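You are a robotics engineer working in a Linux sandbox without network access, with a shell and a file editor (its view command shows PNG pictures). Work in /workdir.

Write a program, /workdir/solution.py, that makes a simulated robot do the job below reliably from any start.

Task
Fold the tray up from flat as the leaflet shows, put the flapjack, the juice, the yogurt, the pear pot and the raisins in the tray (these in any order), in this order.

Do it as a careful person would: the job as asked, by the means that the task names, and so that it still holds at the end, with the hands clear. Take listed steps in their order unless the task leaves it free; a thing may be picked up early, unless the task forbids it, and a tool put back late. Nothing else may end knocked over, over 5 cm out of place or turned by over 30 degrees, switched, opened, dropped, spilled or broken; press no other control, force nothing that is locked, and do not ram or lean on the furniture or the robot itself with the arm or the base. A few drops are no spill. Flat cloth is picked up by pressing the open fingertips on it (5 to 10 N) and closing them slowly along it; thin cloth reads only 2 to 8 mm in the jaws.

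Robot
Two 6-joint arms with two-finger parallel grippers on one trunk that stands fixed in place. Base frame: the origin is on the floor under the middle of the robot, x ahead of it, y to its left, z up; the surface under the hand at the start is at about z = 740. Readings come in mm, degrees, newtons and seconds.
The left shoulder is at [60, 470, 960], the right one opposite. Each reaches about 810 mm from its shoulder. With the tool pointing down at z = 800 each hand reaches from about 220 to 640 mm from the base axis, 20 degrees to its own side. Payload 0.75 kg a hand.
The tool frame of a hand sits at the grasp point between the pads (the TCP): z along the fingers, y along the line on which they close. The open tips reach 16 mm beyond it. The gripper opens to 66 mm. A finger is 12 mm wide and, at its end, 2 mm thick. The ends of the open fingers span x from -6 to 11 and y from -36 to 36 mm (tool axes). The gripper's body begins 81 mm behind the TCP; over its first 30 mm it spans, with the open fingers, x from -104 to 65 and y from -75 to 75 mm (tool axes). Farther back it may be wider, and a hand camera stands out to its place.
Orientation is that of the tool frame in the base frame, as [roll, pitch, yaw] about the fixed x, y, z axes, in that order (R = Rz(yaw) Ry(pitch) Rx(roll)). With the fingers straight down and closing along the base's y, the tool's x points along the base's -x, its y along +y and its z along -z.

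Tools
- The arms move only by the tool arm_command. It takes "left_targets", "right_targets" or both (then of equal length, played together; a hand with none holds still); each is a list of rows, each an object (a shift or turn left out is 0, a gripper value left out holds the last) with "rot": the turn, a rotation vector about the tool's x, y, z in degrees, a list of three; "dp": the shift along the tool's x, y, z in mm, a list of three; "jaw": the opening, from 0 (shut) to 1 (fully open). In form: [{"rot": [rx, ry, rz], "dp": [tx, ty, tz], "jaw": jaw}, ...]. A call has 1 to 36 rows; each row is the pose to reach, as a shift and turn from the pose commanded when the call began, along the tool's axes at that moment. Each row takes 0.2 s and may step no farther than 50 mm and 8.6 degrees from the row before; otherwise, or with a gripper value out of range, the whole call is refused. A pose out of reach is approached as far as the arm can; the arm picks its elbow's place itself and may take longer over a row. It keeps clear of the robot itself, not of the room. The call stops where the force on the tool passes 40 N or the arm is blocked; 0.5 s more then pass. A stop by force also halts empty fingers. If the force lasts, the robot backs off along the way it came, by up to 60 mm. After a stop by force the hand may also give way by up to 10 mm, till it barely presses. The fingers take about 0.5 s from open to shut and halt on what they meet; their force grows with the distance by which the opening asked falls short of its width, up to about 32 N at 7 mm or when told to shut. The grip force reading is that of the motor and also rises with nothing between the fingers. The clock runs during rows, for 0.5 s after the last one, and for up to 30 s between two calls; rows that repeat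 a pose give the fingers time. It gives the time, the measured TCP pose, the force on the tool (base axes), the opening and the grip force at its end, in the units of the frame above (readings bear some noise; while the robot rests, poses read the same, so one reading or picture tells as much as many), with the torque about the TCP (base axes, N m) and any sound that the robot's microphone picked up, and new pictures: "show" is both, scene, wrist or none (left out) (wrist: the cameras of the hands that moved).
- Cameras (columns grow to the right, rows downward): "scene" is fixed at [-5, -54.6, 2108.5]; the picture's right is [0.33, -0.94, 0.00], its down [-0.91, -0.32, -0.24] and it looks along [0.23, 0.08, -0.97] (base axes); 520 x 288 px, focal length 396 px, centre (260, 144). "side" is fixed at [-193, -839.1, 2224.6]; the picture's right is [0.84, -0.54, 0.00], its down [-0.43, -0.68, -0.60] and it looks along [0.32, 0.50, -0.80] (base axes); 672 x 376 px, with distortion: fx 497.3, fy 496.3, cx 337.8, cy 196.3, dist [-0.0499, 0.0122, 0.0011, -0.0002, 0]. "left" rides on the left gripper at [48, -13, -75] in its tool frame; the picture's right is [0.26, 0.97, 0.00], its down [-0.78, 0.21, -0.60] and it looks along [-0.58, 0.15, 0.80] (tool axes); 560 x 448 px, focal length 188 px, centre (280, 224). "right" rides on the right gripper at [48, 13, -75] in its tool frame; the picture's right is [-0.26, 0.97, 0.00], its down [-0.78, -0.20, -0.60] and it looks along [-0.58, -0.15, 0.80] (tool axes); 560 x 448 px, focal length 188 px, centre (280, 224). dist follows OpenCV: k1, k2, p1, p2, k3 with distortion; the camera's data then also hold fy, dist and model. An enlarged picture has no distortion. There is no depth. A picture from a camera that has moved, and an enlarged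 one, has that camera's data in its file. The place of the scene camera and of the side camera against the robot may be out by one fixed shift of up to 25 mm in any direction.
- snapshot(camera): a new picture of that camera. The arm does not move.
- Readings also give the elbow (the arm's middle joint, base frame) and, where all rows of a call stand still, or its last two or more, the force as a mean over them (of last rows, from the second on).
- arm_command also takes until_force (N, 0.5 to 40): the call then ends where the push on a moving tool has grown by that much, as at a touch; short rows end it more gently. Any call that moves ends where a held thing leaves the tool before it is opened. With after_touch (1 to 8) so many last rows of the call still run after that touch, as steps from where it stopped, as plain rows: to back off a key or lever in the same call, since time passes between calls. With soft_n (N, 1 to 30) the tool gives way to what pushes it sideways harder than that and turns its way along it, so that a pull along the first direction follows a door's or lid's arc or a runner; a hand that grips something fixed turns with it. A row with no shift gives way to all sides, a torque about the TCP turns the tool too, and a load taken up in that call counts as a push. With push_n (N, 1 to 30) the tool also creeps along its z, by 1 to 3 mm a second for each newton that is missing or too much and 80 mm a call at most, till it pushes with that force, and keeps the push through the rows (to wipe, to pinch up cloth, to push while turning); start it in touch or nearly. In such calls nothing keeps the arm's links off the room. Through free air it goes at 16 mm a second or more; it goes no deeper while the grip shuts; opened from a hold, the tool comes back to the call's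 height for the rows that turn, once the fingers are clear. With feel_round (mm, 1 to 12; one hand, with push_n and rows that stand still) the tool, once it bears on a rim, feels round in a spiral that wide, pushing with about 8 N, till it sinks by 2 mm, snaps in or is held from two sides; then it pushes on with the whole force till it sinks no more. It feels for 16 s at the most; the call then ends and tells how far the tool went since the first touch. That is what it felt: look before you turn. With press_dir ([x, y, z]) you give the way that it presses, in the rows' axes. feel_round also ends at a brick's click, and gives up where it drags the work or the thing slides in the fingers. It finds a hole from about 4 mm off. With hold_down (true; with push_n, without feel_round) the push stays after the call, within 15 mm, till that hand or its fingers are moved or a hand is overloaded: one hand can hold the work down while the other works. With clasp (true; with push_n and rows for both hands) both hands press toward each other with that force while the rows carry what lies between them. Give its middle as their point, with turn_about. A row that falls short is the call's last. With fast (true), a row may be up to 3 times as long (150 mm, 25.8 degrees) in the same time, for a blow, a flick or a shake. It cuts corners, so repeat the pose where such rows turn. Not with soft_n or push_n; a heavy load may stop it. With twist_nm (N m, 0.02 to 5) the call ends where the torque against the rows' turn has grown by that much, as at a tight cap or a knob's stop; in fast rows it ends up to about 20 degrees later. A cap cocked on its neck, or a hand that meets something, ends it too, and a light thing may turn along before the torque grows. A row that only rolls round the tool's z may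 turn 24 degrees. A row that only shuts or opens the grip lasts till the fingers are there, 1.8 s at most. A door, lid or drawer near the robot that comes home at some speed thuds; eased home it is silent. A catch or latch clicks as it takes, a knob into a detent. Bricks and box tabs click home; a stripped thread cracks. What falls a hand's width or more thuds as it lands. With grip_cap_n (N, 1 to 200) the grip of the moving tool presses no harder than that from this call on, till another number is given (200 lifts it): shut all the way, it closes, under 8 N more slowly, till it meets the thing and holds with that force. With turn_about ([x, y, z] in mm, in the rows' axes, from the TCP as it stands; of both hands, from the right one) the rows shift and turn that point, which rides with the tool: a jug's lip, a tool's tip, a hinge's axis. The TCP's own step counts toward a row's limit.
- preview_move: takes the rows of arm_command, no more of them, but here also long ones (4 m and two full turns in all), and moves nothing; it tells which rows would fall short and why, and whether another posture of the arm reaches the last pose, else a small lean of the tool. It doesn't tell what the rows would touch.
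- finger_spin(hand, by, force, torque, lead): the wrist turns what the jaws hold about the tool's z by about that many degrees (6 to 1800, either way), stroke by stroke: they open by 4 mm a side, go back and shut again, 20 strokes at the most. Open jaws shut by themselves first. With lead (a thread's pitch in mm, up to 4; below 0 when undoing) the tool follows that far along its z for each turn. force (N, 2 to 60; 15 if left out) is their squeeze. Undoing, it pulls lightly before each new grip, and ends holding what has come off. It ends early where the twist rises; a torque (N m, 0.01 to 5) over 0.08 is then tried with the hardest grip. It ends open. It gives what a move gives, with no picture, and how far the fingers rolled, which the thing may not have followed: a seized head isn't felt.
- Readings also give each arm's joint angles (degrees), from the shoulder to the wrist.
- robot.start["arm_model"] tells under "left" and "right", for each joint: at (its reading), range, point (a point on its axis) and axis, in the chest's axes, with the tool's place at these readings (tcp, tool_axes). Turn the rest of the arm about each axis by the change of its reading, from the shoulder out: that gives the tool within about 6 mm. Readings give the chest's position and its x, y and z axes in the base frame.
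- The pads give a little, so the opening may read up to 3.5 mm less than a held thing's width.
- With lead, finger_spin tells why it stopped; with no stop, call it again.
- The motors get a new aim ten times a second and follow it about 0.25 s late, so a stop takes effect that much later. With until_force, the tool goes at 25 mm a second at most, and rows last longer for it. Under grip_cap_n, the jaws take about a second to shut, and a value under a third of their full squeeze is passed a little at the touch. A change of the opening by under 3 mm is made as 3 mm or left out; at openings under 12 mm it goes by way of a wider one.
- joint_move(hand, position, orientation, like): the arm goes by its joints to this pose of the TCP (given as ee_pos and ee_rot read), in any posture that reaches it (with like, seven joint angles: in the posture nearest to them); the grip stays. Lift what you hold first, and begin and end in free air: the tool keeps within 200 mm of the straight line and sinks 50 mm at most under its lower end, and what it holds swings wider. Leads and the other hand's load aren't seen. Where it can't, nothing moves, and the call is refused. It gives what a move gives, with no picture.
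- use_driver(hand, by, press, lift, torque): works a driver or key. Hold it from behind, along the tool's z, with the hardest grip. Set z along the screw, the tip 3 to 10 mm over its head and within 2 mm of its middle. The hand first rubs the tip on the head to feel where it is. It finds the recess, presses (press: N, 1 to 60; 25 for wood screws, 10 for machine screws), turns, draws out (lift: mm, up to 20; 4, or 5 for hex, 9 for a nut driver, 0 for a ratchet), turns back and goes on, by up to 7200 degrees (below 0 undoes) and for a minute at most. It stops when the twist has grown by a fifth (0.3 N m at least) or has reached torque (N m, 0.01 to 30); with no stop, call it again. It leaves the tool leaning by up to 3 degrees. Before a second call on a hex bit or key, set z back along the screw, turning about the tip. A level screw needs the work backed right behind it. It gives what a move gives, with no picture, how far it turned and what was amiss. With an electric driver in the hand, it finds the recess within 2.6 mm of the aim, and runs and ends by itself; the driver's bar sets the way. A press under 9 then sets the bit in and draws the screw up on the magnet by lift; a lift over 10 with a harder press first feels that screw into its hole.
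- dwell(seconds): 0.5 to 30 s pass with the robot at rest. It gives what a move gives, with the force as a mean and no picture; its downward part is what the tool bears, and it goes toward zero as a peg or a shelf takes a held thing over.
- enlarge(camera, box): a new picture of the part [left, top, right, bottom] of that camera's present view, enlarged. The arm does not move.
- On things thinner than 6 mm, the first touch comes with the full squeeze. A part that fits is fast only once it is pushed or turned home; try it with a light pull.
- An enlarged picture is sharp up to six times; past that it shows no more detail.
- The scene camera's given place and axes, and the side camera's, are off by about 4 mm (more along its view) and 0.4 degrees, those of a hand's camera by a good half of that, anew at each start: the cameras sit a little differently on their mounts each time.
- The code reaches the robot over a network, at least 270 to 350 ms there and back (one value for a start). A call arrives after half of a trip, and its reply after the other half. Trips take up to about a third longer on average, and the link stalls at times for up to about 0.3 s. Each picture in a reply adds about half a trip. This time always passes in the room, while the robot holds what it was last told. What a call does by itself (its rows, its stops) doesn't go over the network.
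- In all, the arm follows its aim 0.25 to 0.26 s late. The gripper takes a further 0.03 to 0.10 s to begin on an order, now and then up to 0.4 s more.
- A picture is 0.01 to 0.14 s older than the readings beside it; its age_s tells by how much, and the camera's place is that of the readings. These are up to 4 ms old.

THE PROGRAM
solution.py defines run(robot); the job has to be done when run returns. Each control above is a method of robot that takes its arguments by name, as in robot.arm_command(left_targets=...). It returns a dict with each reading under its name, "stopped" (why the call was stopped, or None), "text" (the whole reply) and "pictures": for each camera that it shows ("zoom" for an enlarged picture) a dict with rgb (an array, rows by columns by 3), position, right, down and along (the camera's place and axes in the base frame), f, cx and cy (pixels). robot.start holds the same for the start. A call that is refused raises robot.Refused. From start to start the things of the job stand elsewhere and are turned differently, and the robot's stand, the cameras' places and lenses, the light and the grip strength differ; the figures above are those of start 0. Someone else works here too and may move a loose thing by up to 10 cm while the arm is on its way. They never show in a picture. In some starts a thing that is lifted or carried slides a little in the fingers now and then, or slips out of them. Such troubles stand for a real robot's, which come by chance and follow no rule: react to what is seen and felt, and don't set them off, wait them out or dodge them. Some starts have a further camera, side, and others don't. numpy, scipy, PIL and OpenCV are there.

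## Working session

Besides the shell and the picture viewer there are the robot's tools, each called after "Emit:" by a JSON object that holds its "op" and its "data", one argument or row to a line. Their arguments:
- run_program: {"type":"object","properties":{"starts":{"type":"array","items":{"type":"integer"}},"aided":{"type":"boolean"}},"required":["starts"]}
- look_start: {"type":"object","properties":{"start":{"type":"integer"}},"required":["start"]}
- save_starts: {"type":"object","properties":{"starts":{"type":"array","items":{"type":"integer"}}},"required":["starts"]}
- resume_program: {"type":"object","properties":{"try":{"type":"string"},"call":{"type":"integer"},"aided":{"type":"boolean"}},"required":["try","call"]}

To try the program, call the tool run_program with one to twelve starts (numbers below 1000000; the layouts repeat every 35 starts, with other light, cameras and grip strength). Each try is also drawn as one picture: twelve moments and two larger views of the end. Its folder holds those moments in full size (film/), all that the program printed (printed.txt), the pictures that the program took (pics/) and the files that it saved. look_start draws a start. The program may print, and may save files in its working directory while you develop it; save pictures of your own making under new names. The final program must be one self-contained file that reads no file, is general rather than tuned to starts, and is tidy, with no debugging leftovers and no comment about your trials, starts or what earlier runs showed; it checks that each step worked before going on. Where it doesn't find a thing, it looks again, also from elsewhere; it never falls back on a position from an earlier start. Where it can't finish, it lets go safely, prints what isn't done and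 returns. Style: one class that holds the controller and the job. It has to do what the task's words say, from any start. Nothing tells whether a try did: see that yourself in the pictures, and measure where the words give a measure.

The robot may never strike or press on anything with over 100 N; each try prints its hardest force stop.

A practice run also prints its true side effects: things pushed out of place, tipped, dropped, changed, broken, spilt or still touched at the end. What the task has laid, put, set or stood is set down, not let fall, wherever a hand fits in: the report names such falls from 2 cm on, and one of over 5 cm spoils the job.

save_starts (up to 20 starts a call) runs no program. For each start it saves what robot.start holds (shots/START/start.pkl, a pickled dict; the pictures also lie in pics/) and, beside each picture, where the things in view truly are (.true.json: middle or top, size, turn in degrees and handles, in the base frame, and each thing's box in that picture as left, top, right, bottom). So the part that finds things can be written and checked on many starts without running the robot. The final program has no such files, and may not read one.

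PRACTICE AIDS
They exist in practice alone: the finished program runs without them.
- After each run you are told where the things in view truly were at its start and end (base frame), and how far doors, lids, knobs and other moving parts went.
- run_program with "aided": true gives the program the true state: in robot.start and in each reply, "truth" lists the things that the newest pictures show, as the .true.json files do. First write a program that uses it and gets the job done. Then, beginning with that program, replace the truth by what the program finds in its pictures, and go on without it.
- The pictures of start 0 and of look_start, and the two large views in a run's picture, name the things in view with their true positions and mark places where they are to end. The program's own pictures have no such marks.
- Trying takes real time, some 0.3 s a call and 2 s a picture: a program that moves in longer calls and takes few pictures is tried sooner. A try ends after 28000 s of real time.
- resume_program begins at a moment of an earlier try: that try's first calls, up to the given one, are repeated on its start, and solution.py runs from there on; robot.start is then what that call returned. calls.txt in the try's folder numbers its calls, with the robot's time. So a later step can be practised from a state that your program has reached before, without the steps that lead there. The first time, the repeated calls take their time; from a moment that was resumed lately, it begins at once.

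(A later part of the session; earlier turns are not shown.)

View /workdir/start0/pics/000_side.png

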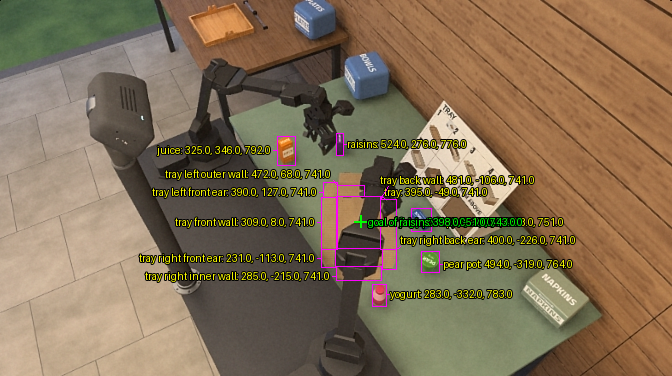

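```bash
cd /workdir && for i in 6 7 8 9 10; do echo "--- e$i"; cut -c1-210 dev/e$i.py; done | head -130
```

```text
--- e6
def run(robot):
    b=Bot(robot); rng=np.random.default_rng(1); out=[]
    b.play({'left':b.path('left',[([330,200,1000],DOWN)]),'right':b.path('right',[([330,-200,1000],DOWN)])})
    for i in range(45):
        paths={}
        for h,sg in (('left',1),('right',-1)):
            if i%3==0:
                p=np.array([rng.uniform(280,450),sg*rng.uniform(150,250),rng.uniform(890,960)]); R=rv([rng.uniform(-20,20),rng.uniform(-20,20),0])@Rz(rng.uniform(-30,30))@DOWN
            else:
                p,R=fk(h,ik(h,*b.cmd[h])+rng.choice([-1,1],6)*rng.uniform(0.3,3.5,6))
            paths[h]=b.path(h,[(p,R)],step=20,ang=5)
        r=b.play(paths)
        out.append({h:dict(qs=[ik(h,p,R) for p,R,j in paths[h]],q=np.delete(r[h+'_joint angles'],2),pose=b.pose(h),F=r[h+'_ft_force'],M=r[h+'_wrist_torque'],short='out of reach' in r['text']) for h in paths})
    pickle.dump(out,open('fr.pkl','wb'))
--- e7
def run(robot):
    b=Bot2(robot,31); T=TF(robot.start)
    def RR(al): return frame(T.v(0,sind(al),-cosd(al)),T.v(0,-1,0))
    def inner(w): return (0,-w/2-1,16)
    def outer(w): return (0,w/2+1,16)
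    def at(y,z,al,w=66,j=None): return tcp(T(60,y,z),RR(al),inner(w)),RR(al),w/66 if j is None else j
    def zz(): robot.enlarge(camera='right',box=[300,100,440,212])
    b.run({'left':b.line('left',[([300,330,1000],DOWN)]),'right':b.line('right',[at(-70,150,2),at(-70,25,2)])},free=True)
    for cap,deep,end in ((5,-6,-30),(9,-12,-30),(9,-12,-45)):
        T=TF(robot.snapshot(camera='right'))
        b.mv('right',at(-70,10,2),step=5,free=True)
        b.mv('right',at(-70,deep,2),step=4); b.st('right','press',T,inner(66))
        b.mv('right',at(-70,deep,1.5,60,0.6),(None,),(None,),(None,),(None,),grip_cap_n=cap); b.st('right','close',T,inner(60),False)
        b.mv('right',at(-70,deep,end,60,0.6),ang=4); b.st('right','rot',T,inner(60)); zz()
        b.mv('right',at(-70,deep,end,60,1),(None,),(None,)); b.st('right','open',T,inner(66))
        r=b.mv('right',at(-60,60,end,66),step=10); r=b.st('right','up',T,inner(66))
        if truth(r)['front wall']['now']>3: break
        b.mv('right',at(-70,25,2),free=True)
--- e8
def run(robot):
    b=Bot2(robot,31); T=TF(robot.start)
    RL=frame(T.v(sind(30),0,-cosd(30)),T.v(0,1,0))
    def RR(al): return frame(T.v(-sind(al),0,-cosd(al)),T.v(1,0,0))
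    off=(0,34,16)
    def at(x,y,z,al): return tcp(T(x,y,z),RR(al),off),RR(al),1
    print(ik('right',*at(190,98,0,60)[:2]))
    b.run({'left':b.line('left',[(tcp(T(-40,20,150),RL),RL,0),(tcp(T(-40,20,15),RL),)]),'right':b.line('right',[at(192,98,150,60),at(192,98,20,60)])},free=True)
    b.mv('left',(tcp(T(-40,20,-8),RL),),step=5); b.st('left','hold',T)
    T=TF(robot.snapshot(camera='right'))
    b.mv('right',at(192,98,8,60),step=5,free=True); b.st('right','low',T,off)
    b.mv('right',at(192,98,-3,60),step=4); b.st('right','down',T,off)
    for x in (180,170,160):
        b.mv('right',at(x,98,-3,60),step=4); b.st('right','x%d'%x,T,off)
    def arc(r,a,al): return at(110+r*cosd(a),98,1.5+r*sind(a),al)
    for a,al in ((30,45),(60,30),(90,10),(120,10),(150,-20)):
        pts=[arc(50,k,al) for k in range(15,a+1,15)]
        b.mv('right',pts[0],*pts[1:],step=10); b.st('right','arc%d'%a,T,off)
        b.mv('right',*pts[::-1],arc(55,5,45),step=10); b.st('right','rel',T,off)
    pickle.dump(b.log,open('log.pkl','wb'))
--- e9
START=31
def exp(b,robot):
    T=TF(robot.start); h='right'
    R0=frame([0,0,-1],T.v(0,1,0))
    print(ik(h,T(174,100,50),R0),ik(h,T(174,100,50),R0@Rz(180)))
    if abs(ik(h,T(174,100,50),R0)[5])>110: R0=R0@Rz(180)
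    off=(2.5,0,16)
    b.home('left',[300,430,1000],DOWN); b.home(h,T(174,100,200),R0)
    b.mv(h,(tcp(T(175,101,60),R0,off),R0,46/66),free=True)
    b.mv(h,(tcp(T(175,101,20),R0,off),),step=10,free=True)
    b.mv(h,(tcp(T(175,101,8),R0,off),),step=4,free=True); b.st(h,'above',T,off)
    b.mv(h,(tcp(T(175,101,-1.5),R0,off),),step=3); b.st(h,'down',T,off)
    b.mv(h,(tcp(T(175,99,-1.5),R0,off),None,38/66),(None,None,0),(None,None,0)); b.st(h,'shut',T,off)
    p0,Q0=b.aim[h]; piv=T(175,76.5,1.4)
    def rot(a):
        D=rv(T.v(a,0,0)); return piv+D@(p0-piv)+[0,0,2],D@Q0
    for a in (5,10,20,30,40,50):
        b.mv(h,rot(a),ang=3); b.st(h,'rot%d'%a,T,off,cams=[h,'side'])
    b.zoom('side',T(100,80,30),150)
    b.mv(h,(None,None,46/66),(None,None,46/66)); b.st(h,'open',T,off,cams=[h,'side'])
    b.mv(h,(b.aim[h][0]-60*b.aim[h][1][:,2],)); b.st(h,'back',T,off,cams=[h,'side'])
    robot.dwell(seconds=5); b.st(h,'later',T,off,cams=[h,'side'])
    b.zoom('side',T(100,80,30),150)
--- e10
START=31
def Ry_(a): return rv([0,a,0])
def exp(b,robot):
    T=TF(robot.start); h='right'
    R0=frame([0,0,-1],T.v(-sind(6),-cosd(6),0))
    RL=frame(T.v(sind(25),0,-cosd(25)),T.v(0,1,0))
    off=(2.5,0,16)
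    b.home('left',T(-40,60,200),RL); b.home(h,T(174,100,200),R0)
    b.run({'left':b.line('left',[(tcp(T(-20,70,15),RL),RL,1)]),h:b.line(h,[(tcp(T(176.5,101,40),R0,off),R0,46/66)])},free=True)
    b.mv('left',(tcp(T(-20,70,-6),RL),),step=5); b.st('left','hold',T)
    T=TF(robot.snapshot(camera='right'))
    b.mv(h,(tcp(T(176.5,101,20),R0,off),),step=10,free=True)
    b.mv(h,(tcp(T(176.5,101,8),R0,off),),step=4,free=True)
    b.mv(h,(tcp(T(176.5,101,-2),R0,off),),step=3); b.st(h,'down',T,off)
    b.mv(h,(tcp(T(176.5,97,-2),R0,off),None,36/66),(None,None,0),(None,None,0)); b.st(h,'shut',T,off)
    p0,Q0=b.aim[h]; piv=T(110,100,1.4)
    def rot(a):
        D=rv(T.v(0,-a,0)); E=rv(T.v(0,-a*0.3,0)); tip=p0+Q0@[0,0,14.]
        return piv+D@(tip-piv)+[0,0,1]-E@Q0@[0,0,14.],E@Q0
    for a in (10,25,45):
        b.mv(h,rot(a),ang=3,step=6); b.st(h,'rot%d'%a,T,off)
    b.mv(h,(None,None,56/66),(None,None,56/66)); b.st(h,'open',T,off)
    b.mv(h,(b.aim[h][0]+[0,0,60],)); b.st(h,'up',T,off)
    # push with shut fingers, jaws along Y: flank of the fingers
    RP=frame(T.v(-sind(30),0,-cosd(30)),T.v(0,-1,0))
    def at(r,a,R=RP): return tcp(T(110+r*cosd(a)+6*sind(a),100,1.4+r*sind(a)-4*cosd(a)),R,(2.5,0,16)),R,0
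    b.mv(h,(tcp(T(205,100,90),RP),RP,0),(tcp(T(205,100,12),RP),),free=True); b.st(h,'ready',T,off)
    last=12
    for a in (45,70,90,110,130,150):
        RP2=frame(T.v(-sind(30),0,-cosd(30)),T.v(0,-1,0))
        pts=[at(58,k) for k in np.linspace(last,a,8)]
        b.mv(h,*pts,step=15); b.st(h,'push%d'%a,T,off)
        back=max(12,a-60)
        b.mv(h,*[at(58,k) for k in np.linspace(a,back,8)],step=15); b.st(h,'rel',T,off); last=back
    robot.dwell(seconds=10); b.st(h,'later',T,off)
```

```bash
cd /workdir && wc -c runs/0[0-3]*/printed.txt | tail -42 | awk '{printf "%s %s; ", $1, $2}' | sed 's#runs/##g; s#/printed.txt##g'; echo; grep -n "^11[0-9]" runs/047_start23/calls.txt | cut -c1-220
```

```text
1766 003_start1; 8898 004_start31; 593 005_start2; 452 006_start2; 3898 007_start31; 3923 008_start31; 2070 009_start31; 863 010_start31; 856 010_start4; 0 011_start31; 0 011_start4; 1563 012_start31; 1577 013_start31; 2337 014_start31; 4063 015_start31; 3229 016_start31; 4866 017_start31; 1200 018_start31; 2101 019_start31; 1600 020_start31; 2322 021_start31; 3351 022_start31; 1949 023_start31; 2508 024_start31; 2577 025_start31; 3110 026_start31; 2211 027_start31; 1574 028_start31; 2408 029_start31; 1561 030_start31; 4162 031_start31; 561 032_start31; 360 033_start31; 2548 034_start31; 2027 035_start31; 2024 036_start31; 2798 037_start31; 2051 038_start31; 3017 039_start31; 88974 total; 
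110:110 174.6 s joint_move
111:111 175.0 s snapshot
112:112 175.6 s snapshot
113:113 177.6 s joint_move
114:114 179.5 s arm_command
115:115 182.0 s joint_move
116:116 184.0 s arm_command
117:117 186.0 s arm_command
118:118 187.3 s arm_command
```

```bash
cd /workdir && for r in 016 017 018 019 020 021; do echo "--- $r"; cut -c1-190 runs/${r}_start31/printed.txt | head -9; done; cut -c1-200 dev/e13.py | head -42
```

```text
--- 016
[ 28.9  40.6  81.5   0.   58.  119.9] [ 28.9  40.6  81.5   0.   58.  -60.1]
## above r tip [175.2 101.1   5.4] err [ 0.2  0.1 -2.6] [-0.2 -0.2  0. ] F [ 2.2 -4.5  2.5] M [-13.  -8.  -4.] w 46.1 0.0 
       tray [396.0, -55.0, 741.0] y-91.0 t0 bw=0 fw=0 lbe=0 rbe=0 rfe=0 riw=0 row=0 rwt=0
## down r tip [175.2 101.5  -1.3] err [0.2 0.5 0.2] [-0.2 -0.2  0.1] F [ 2.7 -4.8  3.1] M [-9. -3. -3.] w 46.0 0.0 
       tray [396.0, -55.0, 741.0] y-91.0 t0 bw=0 fw=0 lbe=0 rbe=0 rfe=0 riw=0 row=0 rwt=0
## shut r tip [174.3  99.6  -1. ] err [-0.7  0.6  0.5] [ 0.2 -0.  -0.1] F [-1.6  4.6 -0.5] M [12. -3.  0.] w 34.1 33.1 
       tray [364.0, -74.0, 742.0] y-79.0 t0 bw=-0 fw=0 lbe=0 rbe=-0 rfe=0 riw=0 row=0 rwt=0
## rot5 r tip [174.9  97.7   0.5] err [-0.1 -1.4 -1.9] [-0.3 -0.2 -0.1] F [-3.5  6.  -1.4] M [-27.  -6.  -8.] w 34.1 33.0 
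       tray [361.0, -75.0, 742.0] y-79.0 t0 bw=4 fw=0 lbe=0 low=-0 lwt=0 rbe=-0 rfe=0 riw=0 row=0 rwt=0
--- 017
## hold l tip [-15.   73.6   7.5] err [ 5.   3.6 13.5] [ 0.4 -1.2  0. ] F [-4.5 -1.2 14.9] M [-52.  21. -26.] w 66.0 0.0 
       tray [403.0, -65.0, 741.0] y-91.0 t0 bw=-0 fw=0 lbe=0 low=0 lwt=-0 rbe=0 riw=-0 row=0 rwt=-0
## down r tip [179.4  99.5  -1.5] err [ 2.9 -1.5  0.5] [-0.3 -0.5 -0.1] F [ 2.7 -4.1  7.7] M [-9. -8. -4.] w 45.6 0.1 
       tray [403.0, -65.0, 741.0] y-91.0 t0 bw=-0 fw=0 lbe=0 low=0 lwt=-0 rbe=0 riw=-0 row=0 rwt=-0
## shut r tip [179.  100.2  -1.2] err [2.5 3.2 0.8] [ 0.3 -0.1 -0.2] F [-2.8  8.4  0.5] M [-16.  -6.   1.] w 34.2 33.8 
       tray [404.0, -66.0, 741.0] y-90.0 t0 bw=0 fw=0 lbe=0 low=0 lwt=-0 rbe=-0 riw=-0 row=0 rwt=-0
## rot10 r tip [179.3  99.4   6.3] err [ 3.4  2.4 -4. ] [ 0.2  0.  -0.7] F [ 1.2  2.2 -1.5] M [  9.  13. -10.] w 34.1 32.5 
       tray [404.0, -66.0, 741.0] y-91.0 t0 bw=0 fw=0 lbe=0 low=0 lwt=-0 rbe=7 riw=-0 row=0 rwt=-0
## rot25 r tip [175.   99.   25.1] err [ 3.6  2.  -1.4] [ 0.3 -0.2 -0.8] F [ 4.2 -3.  -0.4] M [37.  2. -4.] w 33.7 33.4 
--- 018
[ 50.5  54.5  68.1  39.3  36.  111.5] [ 50.5  54.5  68.1  39.3  36.  -68.5]
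[ 29.3  52.3  67.9  25.1  60.3 106. ]
Traceback (most recent call last):
  File "solution.py", line 153, in run
    try: exp(B,robot)
--- 019
[ 50.5  54.5  68.1  39.3  36.  111.5] [ 50.5  54.5  68.1  39.3  36.  -68.5]
[ 29.3  52.3  67.9  25.1  60.3 106. ]
## hold l tip [ 14.2 -19.    4. ] err [-0.8  1.   1. ] [-0.   0.3 -0.3] F [11.2  7.7 22.1] M [ 33. -27.  20.] w 66.0 0.1 
       tray [397.0, -56.0, 741.0] y-91.0 t0 bw=0 fw=0 lfe=0 low=0 rbe=0 rfe=0 riw=-0 row=0 rwt=-0
## down r tip [ 93.1 137.6  -1.5] err [ 3.1  1.6 -1.5] [ 0.   0.1 -0.2] F [ 4.3  0.1 14.5] M [ 41.  -5. -20.] w 65.1 0.1 
       tray [397.0, -56.0, 741.0] y-91.0 t0 bw=0 fw=0 lfe=0 low=0 rbe=0 rfe=0 riw=-0 row=0 rwt=-0
## in r tip [ 93.6 122.5  -1.2] err [ 3.6 -7.3 -1.2] [-2.  -0.1  0.4] F [-2.4 14.5  4.1] M [ 55.   1. -13.] w 66.0 0.2 
       tray [393.0, -55.0, 741.0] y-93.0 t0 bw=0 fw=0 lfe=0 low=0 rbe=0 rfe=0 riw=-0 row=0 rwt=-0
## arc10 r tip [ 89.3 110.1   2.3] err [ -0.7 -19.1  -7.4] [-3.5 -0.8  1.2] F [-0.8  6.4  0.4] M [ 38. -10.  -9.] w 66.0 0.2 
--- 020
[ 50.5  54.5  68.1  39.3  36.  111.5] [ 50.5  54.5  68.1  39.3  36.  -68.5]
[ 29.3  52.3  67.9  25.1  60.3 106. ]
## hold l tip [ 14.2 -19.    4.1] err [-0.8  1.   1.1] [-0.   0.1 -0.1] F [ 9.7  6.8 22.7] M [ 39. -22.  30.] w 66.0 0.1 
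       tray [397.0, -56.0, 741.0] y-91.0 t0 bw=0 fw=0 lfe=0 low=0 rbe=0 rfe=0 riw=-0 row=0 rwt=0
## down r tip [ 92.9 137.8  -1.5] err [ 2.9  1.8 -1.5] [ 0.   0.3 -0.2] F [ 1.8  2.9 14.9] M [34. -7. -4.] w 65.3 0.0 
       tray [397.0, -56.0, 741.0] y-91.0 t0 bw=0 fw=0 lfe=0 low=0 rbe=0 rfe=0 riw=-0 row=0 rwt=-0
## in r tip [ 94.2 122.   -1. ] err [ 4.2 -7.8 -1. ] [-2.  -0.4  0.5] F [-2.1 14.   5.6] M [ 61.   2. -19.] w 66.0 0.3 
       tray [393.0, -55.0, 741.0] y-93.0 t0 bw=0 fw=0 lfe=0 low=0 rbe=0 rfe=0 riw=-0 row=0 rwt=-0
Traceback (most recent call last):
--- 021
[ 50.5  54.5  68.1  39.3  36.  111.5] [ 50.5  54.5  68.1  39.3  36.  -68.5]
[ 29.3  52.3  67.9  25.1  60.3 106. ]
## hold l tip [ 14.  -18.9   4. ] err [-1.   1.1  1. ] [-0.   0.3 -0.3] F [11.   7.6 22.7] M [ 31. -26.  14.] w 66.0 0.1 
       tray [397.0, -56.0, 741.0] y-91.0 t0 bw=0 fw=0 lfe=0 low=0 rbe=0 rfe=0 riw=-0 row=0 rwt=-0
## down r tip [ 93.1 136.9  -1.4] err [ 3.1  0.9 -1.4] [-0.1  0.1 -0.3] F [ 2.4  2.5 15. ] M [ 29. -10.  -6.] w 65.3 0.1 
       tray [397.0, -56.0, 741.0] y-91.0 t0 bw=0 fw=0 lfe=0 low=0 rbe=0 rfe=0 riw=-0 row=0 rwt=-0
## in r tip [ 93.9 122.9  -1.2] err [ 3.9 -6.9 -1.2] [-1.9 -0.2  0.3] F [-2.6 14.9  4.6] M [ 57.   2. -14.] w 66.0 0.2 
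       tray [394.0, -55.0, 741.0] y-93.0 t0 bw=0 fw=0 lfe=0 low=0 rbe=0 rfe=0 riw=-0 row=0 rwt=-0
1 tip [ 90.4 129.8   0. ] F [ 0.6  9.7 -2.3] M [37. -1. -7.] bw 0.0 [393.0, -55.0, 741.0] 18.9
START=31
def exp(b,robot):
    T=TF(robot.start); h='right'
    RL=frame(T.v(sind(35),0,-cosd(35)),T.v(0,1,0)); ol=corner(RL,0); b.at['left']=ol
    R0=frame([0,0,-1],T.v(-sind(6),-cosd(6),0)); off=np.array((2.5,0,16))
    b.home('left',T(-60,0,200),RL); b.home(h,T(174,100,200),R0)
    b.run({'left':b.line('left',[(tcp(T(0,-25,25),RL,ol),RL,1)]),h:b.line(h,[(tcp(T(176.5,101,40),R0,off),R0,46/66)])},free=True)
    b.mv('left',(tcp(T(0,-25,9),RL,ol),),step=5,free=True)
    b.mv('left',(tcp(T(0,-25,3),RL,ol),),(None,None,None,[0,0,-14]),step=3)
    T=TF(robot.snapshot(camera='right'))
    def brief(tag,o=off):
        r=robot.snapshot(camera=h); t=truth(r); p,R=b.true(h); a,A=b.aim[h]
        print(tag,'tip',T.inv(p+R@o),'err',T.R.T@(p+R@o-a-A@o),T.R.T@tv(R@A.T),'F',T.R.T@b.last[h+'_ft_force'],'M',np.round(100*T.R.T@b.last[h+'_wrist_torque']),b.last[h+'_grip_width'],'bw',t.get('bac
    b.mv(h,(tcp(T(176,101,20),R0,off),),step=10,free=True)
    b.mv(h,(tcp(T(176,101,8),R0,off),),step=4,free=True)
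    b.mv(h,(tcp(T(176,101,-1.5),R0,off),),step=3); brief('down')
    b.mv(h,(tcp(T(176,98.5,-1.5),R0,off),None,36/66),(None,None,0),(None,None,0)); brief('shut')
    p0,Q0=b.aim[h]; p0=p0+[0,0,1]
    def rot(e,a):
        E=rv(T.v(0,-e,0)); pe=T(110,100,1.4); D=rv(T.v(a,0,0)); pw=T(0,76.5,1.4)
        return pw+D@(pe+E@(p0-pe)-pw),D@E@Q0
    b.mv(h,rot(8,0),ang=3); brief('ear')
    for a in (10,20,30,40,50,58):
        b.mv(h,rot(8,a),ang=3); brief('rot%d'%a)
        if b.last['stopped']: break
    b.mv(h,(None,None,56/66),(None,None,56/66)); brief('open')
    b.mv(h,(b.aim[h][0]-30*b.aim[h][1][:,2]+[0,0,20],),(b.aim[h][0]+[0,0,90],R0)); brief('up')
    R1=frame(T.v(-0.36,-0.12,-1),T.v(0,-1,0)); o=np.array([2.5,-33,16]); b.at[h]=o
    def arc(a):
        e=np.array([76.5+53.3*cosd(a)+1.5*sind(a),1.4+53.3*sind(a)-1.5*cosd(a)])
        f=np.array([76.5+41*cosd(a)+1.5*sind(a),1.4+41*sind(a)-1.5*cosd(a)])
        y,z=e-[1.5,12] if a<83 else f
        return tcp(T(85,y,max(z,3)),R1,o),R1,1
    b.mv(h,(tcp(T(85,145,80),R1,o),R1,1),(tcp(T(85,140,6),R1,o),),free=True); brief('ready',o)
    last=20
    for a in (60,90,120,140,155):
        b.mv(h,*[arc(k) for k in np.linspace(last,a,8)],step=15); brief('push%d'%a,o)
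        back=max(20,0.55*a-22)
        b.mv(h,*[arc(k) for k in np.linspace(a,back,8)],step=15); brief('rel',o); last=back
    robot.dwell(seconds=10); brief('later',o)
    b.zoom('side',T(0,0,30),250);b.zoom('scene',T(0,0,30),250)
```

```bash
cd /workdir && cut -c1-150 runs/016_start31/printed.txt | sed -n 10,26p; echo; cut -c1-150 runs/017_start31/printed.txt | sed -n 9,16p; for r in 022 023 024; do echo "--- $r"; grep -c "176,98.5" runs/${r}_start31/solution.py; done; cut -c1-170 runs/022_start31/printed.txt | head -12
```

```text
## rot10 r tip [175.5  97.7   2.2] err [ 0.5 -1.5 -2.2] [-0.5  0.  -0.1] F [-4.2  4.8 -1.4] M [-33.  -3.  -9.] w 34.1 32.5 
       tray [361.0, -76.0, 742.0] y-79.0 t0 bw=9 fw=0 lbe=0 low=-0 lwt=0 rbe=-0 rfe=0 riw=0 row=0 rwt=0
   !! stopped in row 4 (right hand): the held thing left the tool; the commanded pose is now the measured one
t: 22.0
left_ee_pos: [300.7, 425.1, 991.8]
left_ee_rot: [-178.5, -0.5, -178.3]
left_ft_force: [0.5, 0.1, -0.3]
left_wrist_torque: [0.02, -0.02, -0.01]
left_grip_width: 66.0
left_finger_force: 0.0
left_joint angles: [9.3, -19.9, 0.0, 123.6, 1.6, 76.5, 10.6]
left_elbow: [13.7, 477.0, 1262.0]
right_ee_pos: [482.5, -230.4, 762.3]
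right_ee_rot: [-160.2, 1.4, -90.4]
right_ft_force: [-0.6, -0.7, -0.2]
ri
## rot20 r tip [176.   97.2   5.4] err [-0. -0.  0.] [0. 0. 0.] F [ 0.7 -0.6 -0.2] M [-6. -4. -4.] w 0.0 24.5 

## rot25 r tip [175.   99.   25.1] err [ 3.6  2.  -1.4] [ 0.3 -0.2 -0.8] F [ 4.2 -3.  -0.4] M [37.  2. -4.] w 33.7 33.4 
       tray [404.0, -66.0, 741.0] y-91.0 t0 bw=-0 fw=0 lbe=0 low=0 lwt=-0 rbe=24 riw=-0 row=0 rwt=-0
## rot45 r tip [162.7  98.6  45. ] err [ 3.6  1.6 -0.3] [-0.1  0.1 -0.9] F [ 7.1 -7.1  1.7] M [ 36.   3. -10.] w 33.4 32.7 
       tray [404.0, -66.0, 741.0] y-91.0 t0 bw=-0 fw=0 lbe=0 low=0 lwt=-0 rbe=45 riw=-0 row=0 rwt=-0
## open r tip [159.7  96.9  44.9] err [ 0.6 -0.1 -0.4] [-0.  -0.3 -0.3] F [ 2.8 -2.6  1.3] M [-17.  -4. -11.] w 56.3 0.0 
       tray [404.0, -66.0, 741.0] y-91.0 t0 bw=-0 fw=0 lbe=0 low=0 lwt=-0 rbe=18 riw=-0 row=0 rwt=-0
## up r tip [156.2  94.5 101.1] err [-2.9 -2.5 -4.2] [-0.5 -0.2 -0. ] F [ 0.5 -0.5 -2.4] M [17.  9.  1.] w 56.3 0.0 
       tray [404.0, -66.0, 741.0] y-91.0 t0 bw=0 fw=0 lbe=0 low=0 lwt=-0 rbe=18 riw=-0 row=0 rwt=-0
--- 022
1
--- 023
1
--- 024
0
down tip [176.2 101.9  -1.4] err [0.2 0.9 0.1] [ 0.1 -0.2 -0.3] F [ 3.7 -3.6  7.2] M [-26.  -8.   2.] 46.1 bw 0.0 ear 0.0 [396.0, -55.0, 741.0] -91.0
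shut tip [174.6 100.6  -1.1] err [-1.4  2.1  0.4] [ 0.3  0.2 -0.2] F [-4.1  7.7  1.5] M [-19.  -6.  -2.] 35.1 bw 0.4 ear -0.0 [397.0, -55.0, 741.0] -90.0
ear tip [174.7  99.8   7.7] err [-0.9  1.3 -1. ] [ 0.3  0.3 -0.4] F [ 1.6 -2.9  0.7] M [15. 13. -9.] 35.0 bw 0.3 ear 7.4 [397.0, -55.0, 741.0] -90.0
rot10 tip [176.   96.7  10.2] err [ 0.4 -0.2 -2.2] [-0.4  0.2 -0.4] F [-3.4  7.4 -1.7] M [-27.  -3. -11.] 34.8 bw 9.5 ear 6.6 [396.0, -55.0, 741.0] -91.0
   !! stopped in row 4 (right hand): the held thing left the tool; the commanded pose is now the measured one
t: 25.0
left_ee_pos: [374.7, -48.3, 764.5]
left_ee_rot: [-179.1, 35.7, 92.0]
left_ft_force: [0.2, 1.4, 6.4]
left_wrist_torque: [0.06, 0.03, -0.02]
left_grip_width: 66.0
left_finger_force: 0.1
```

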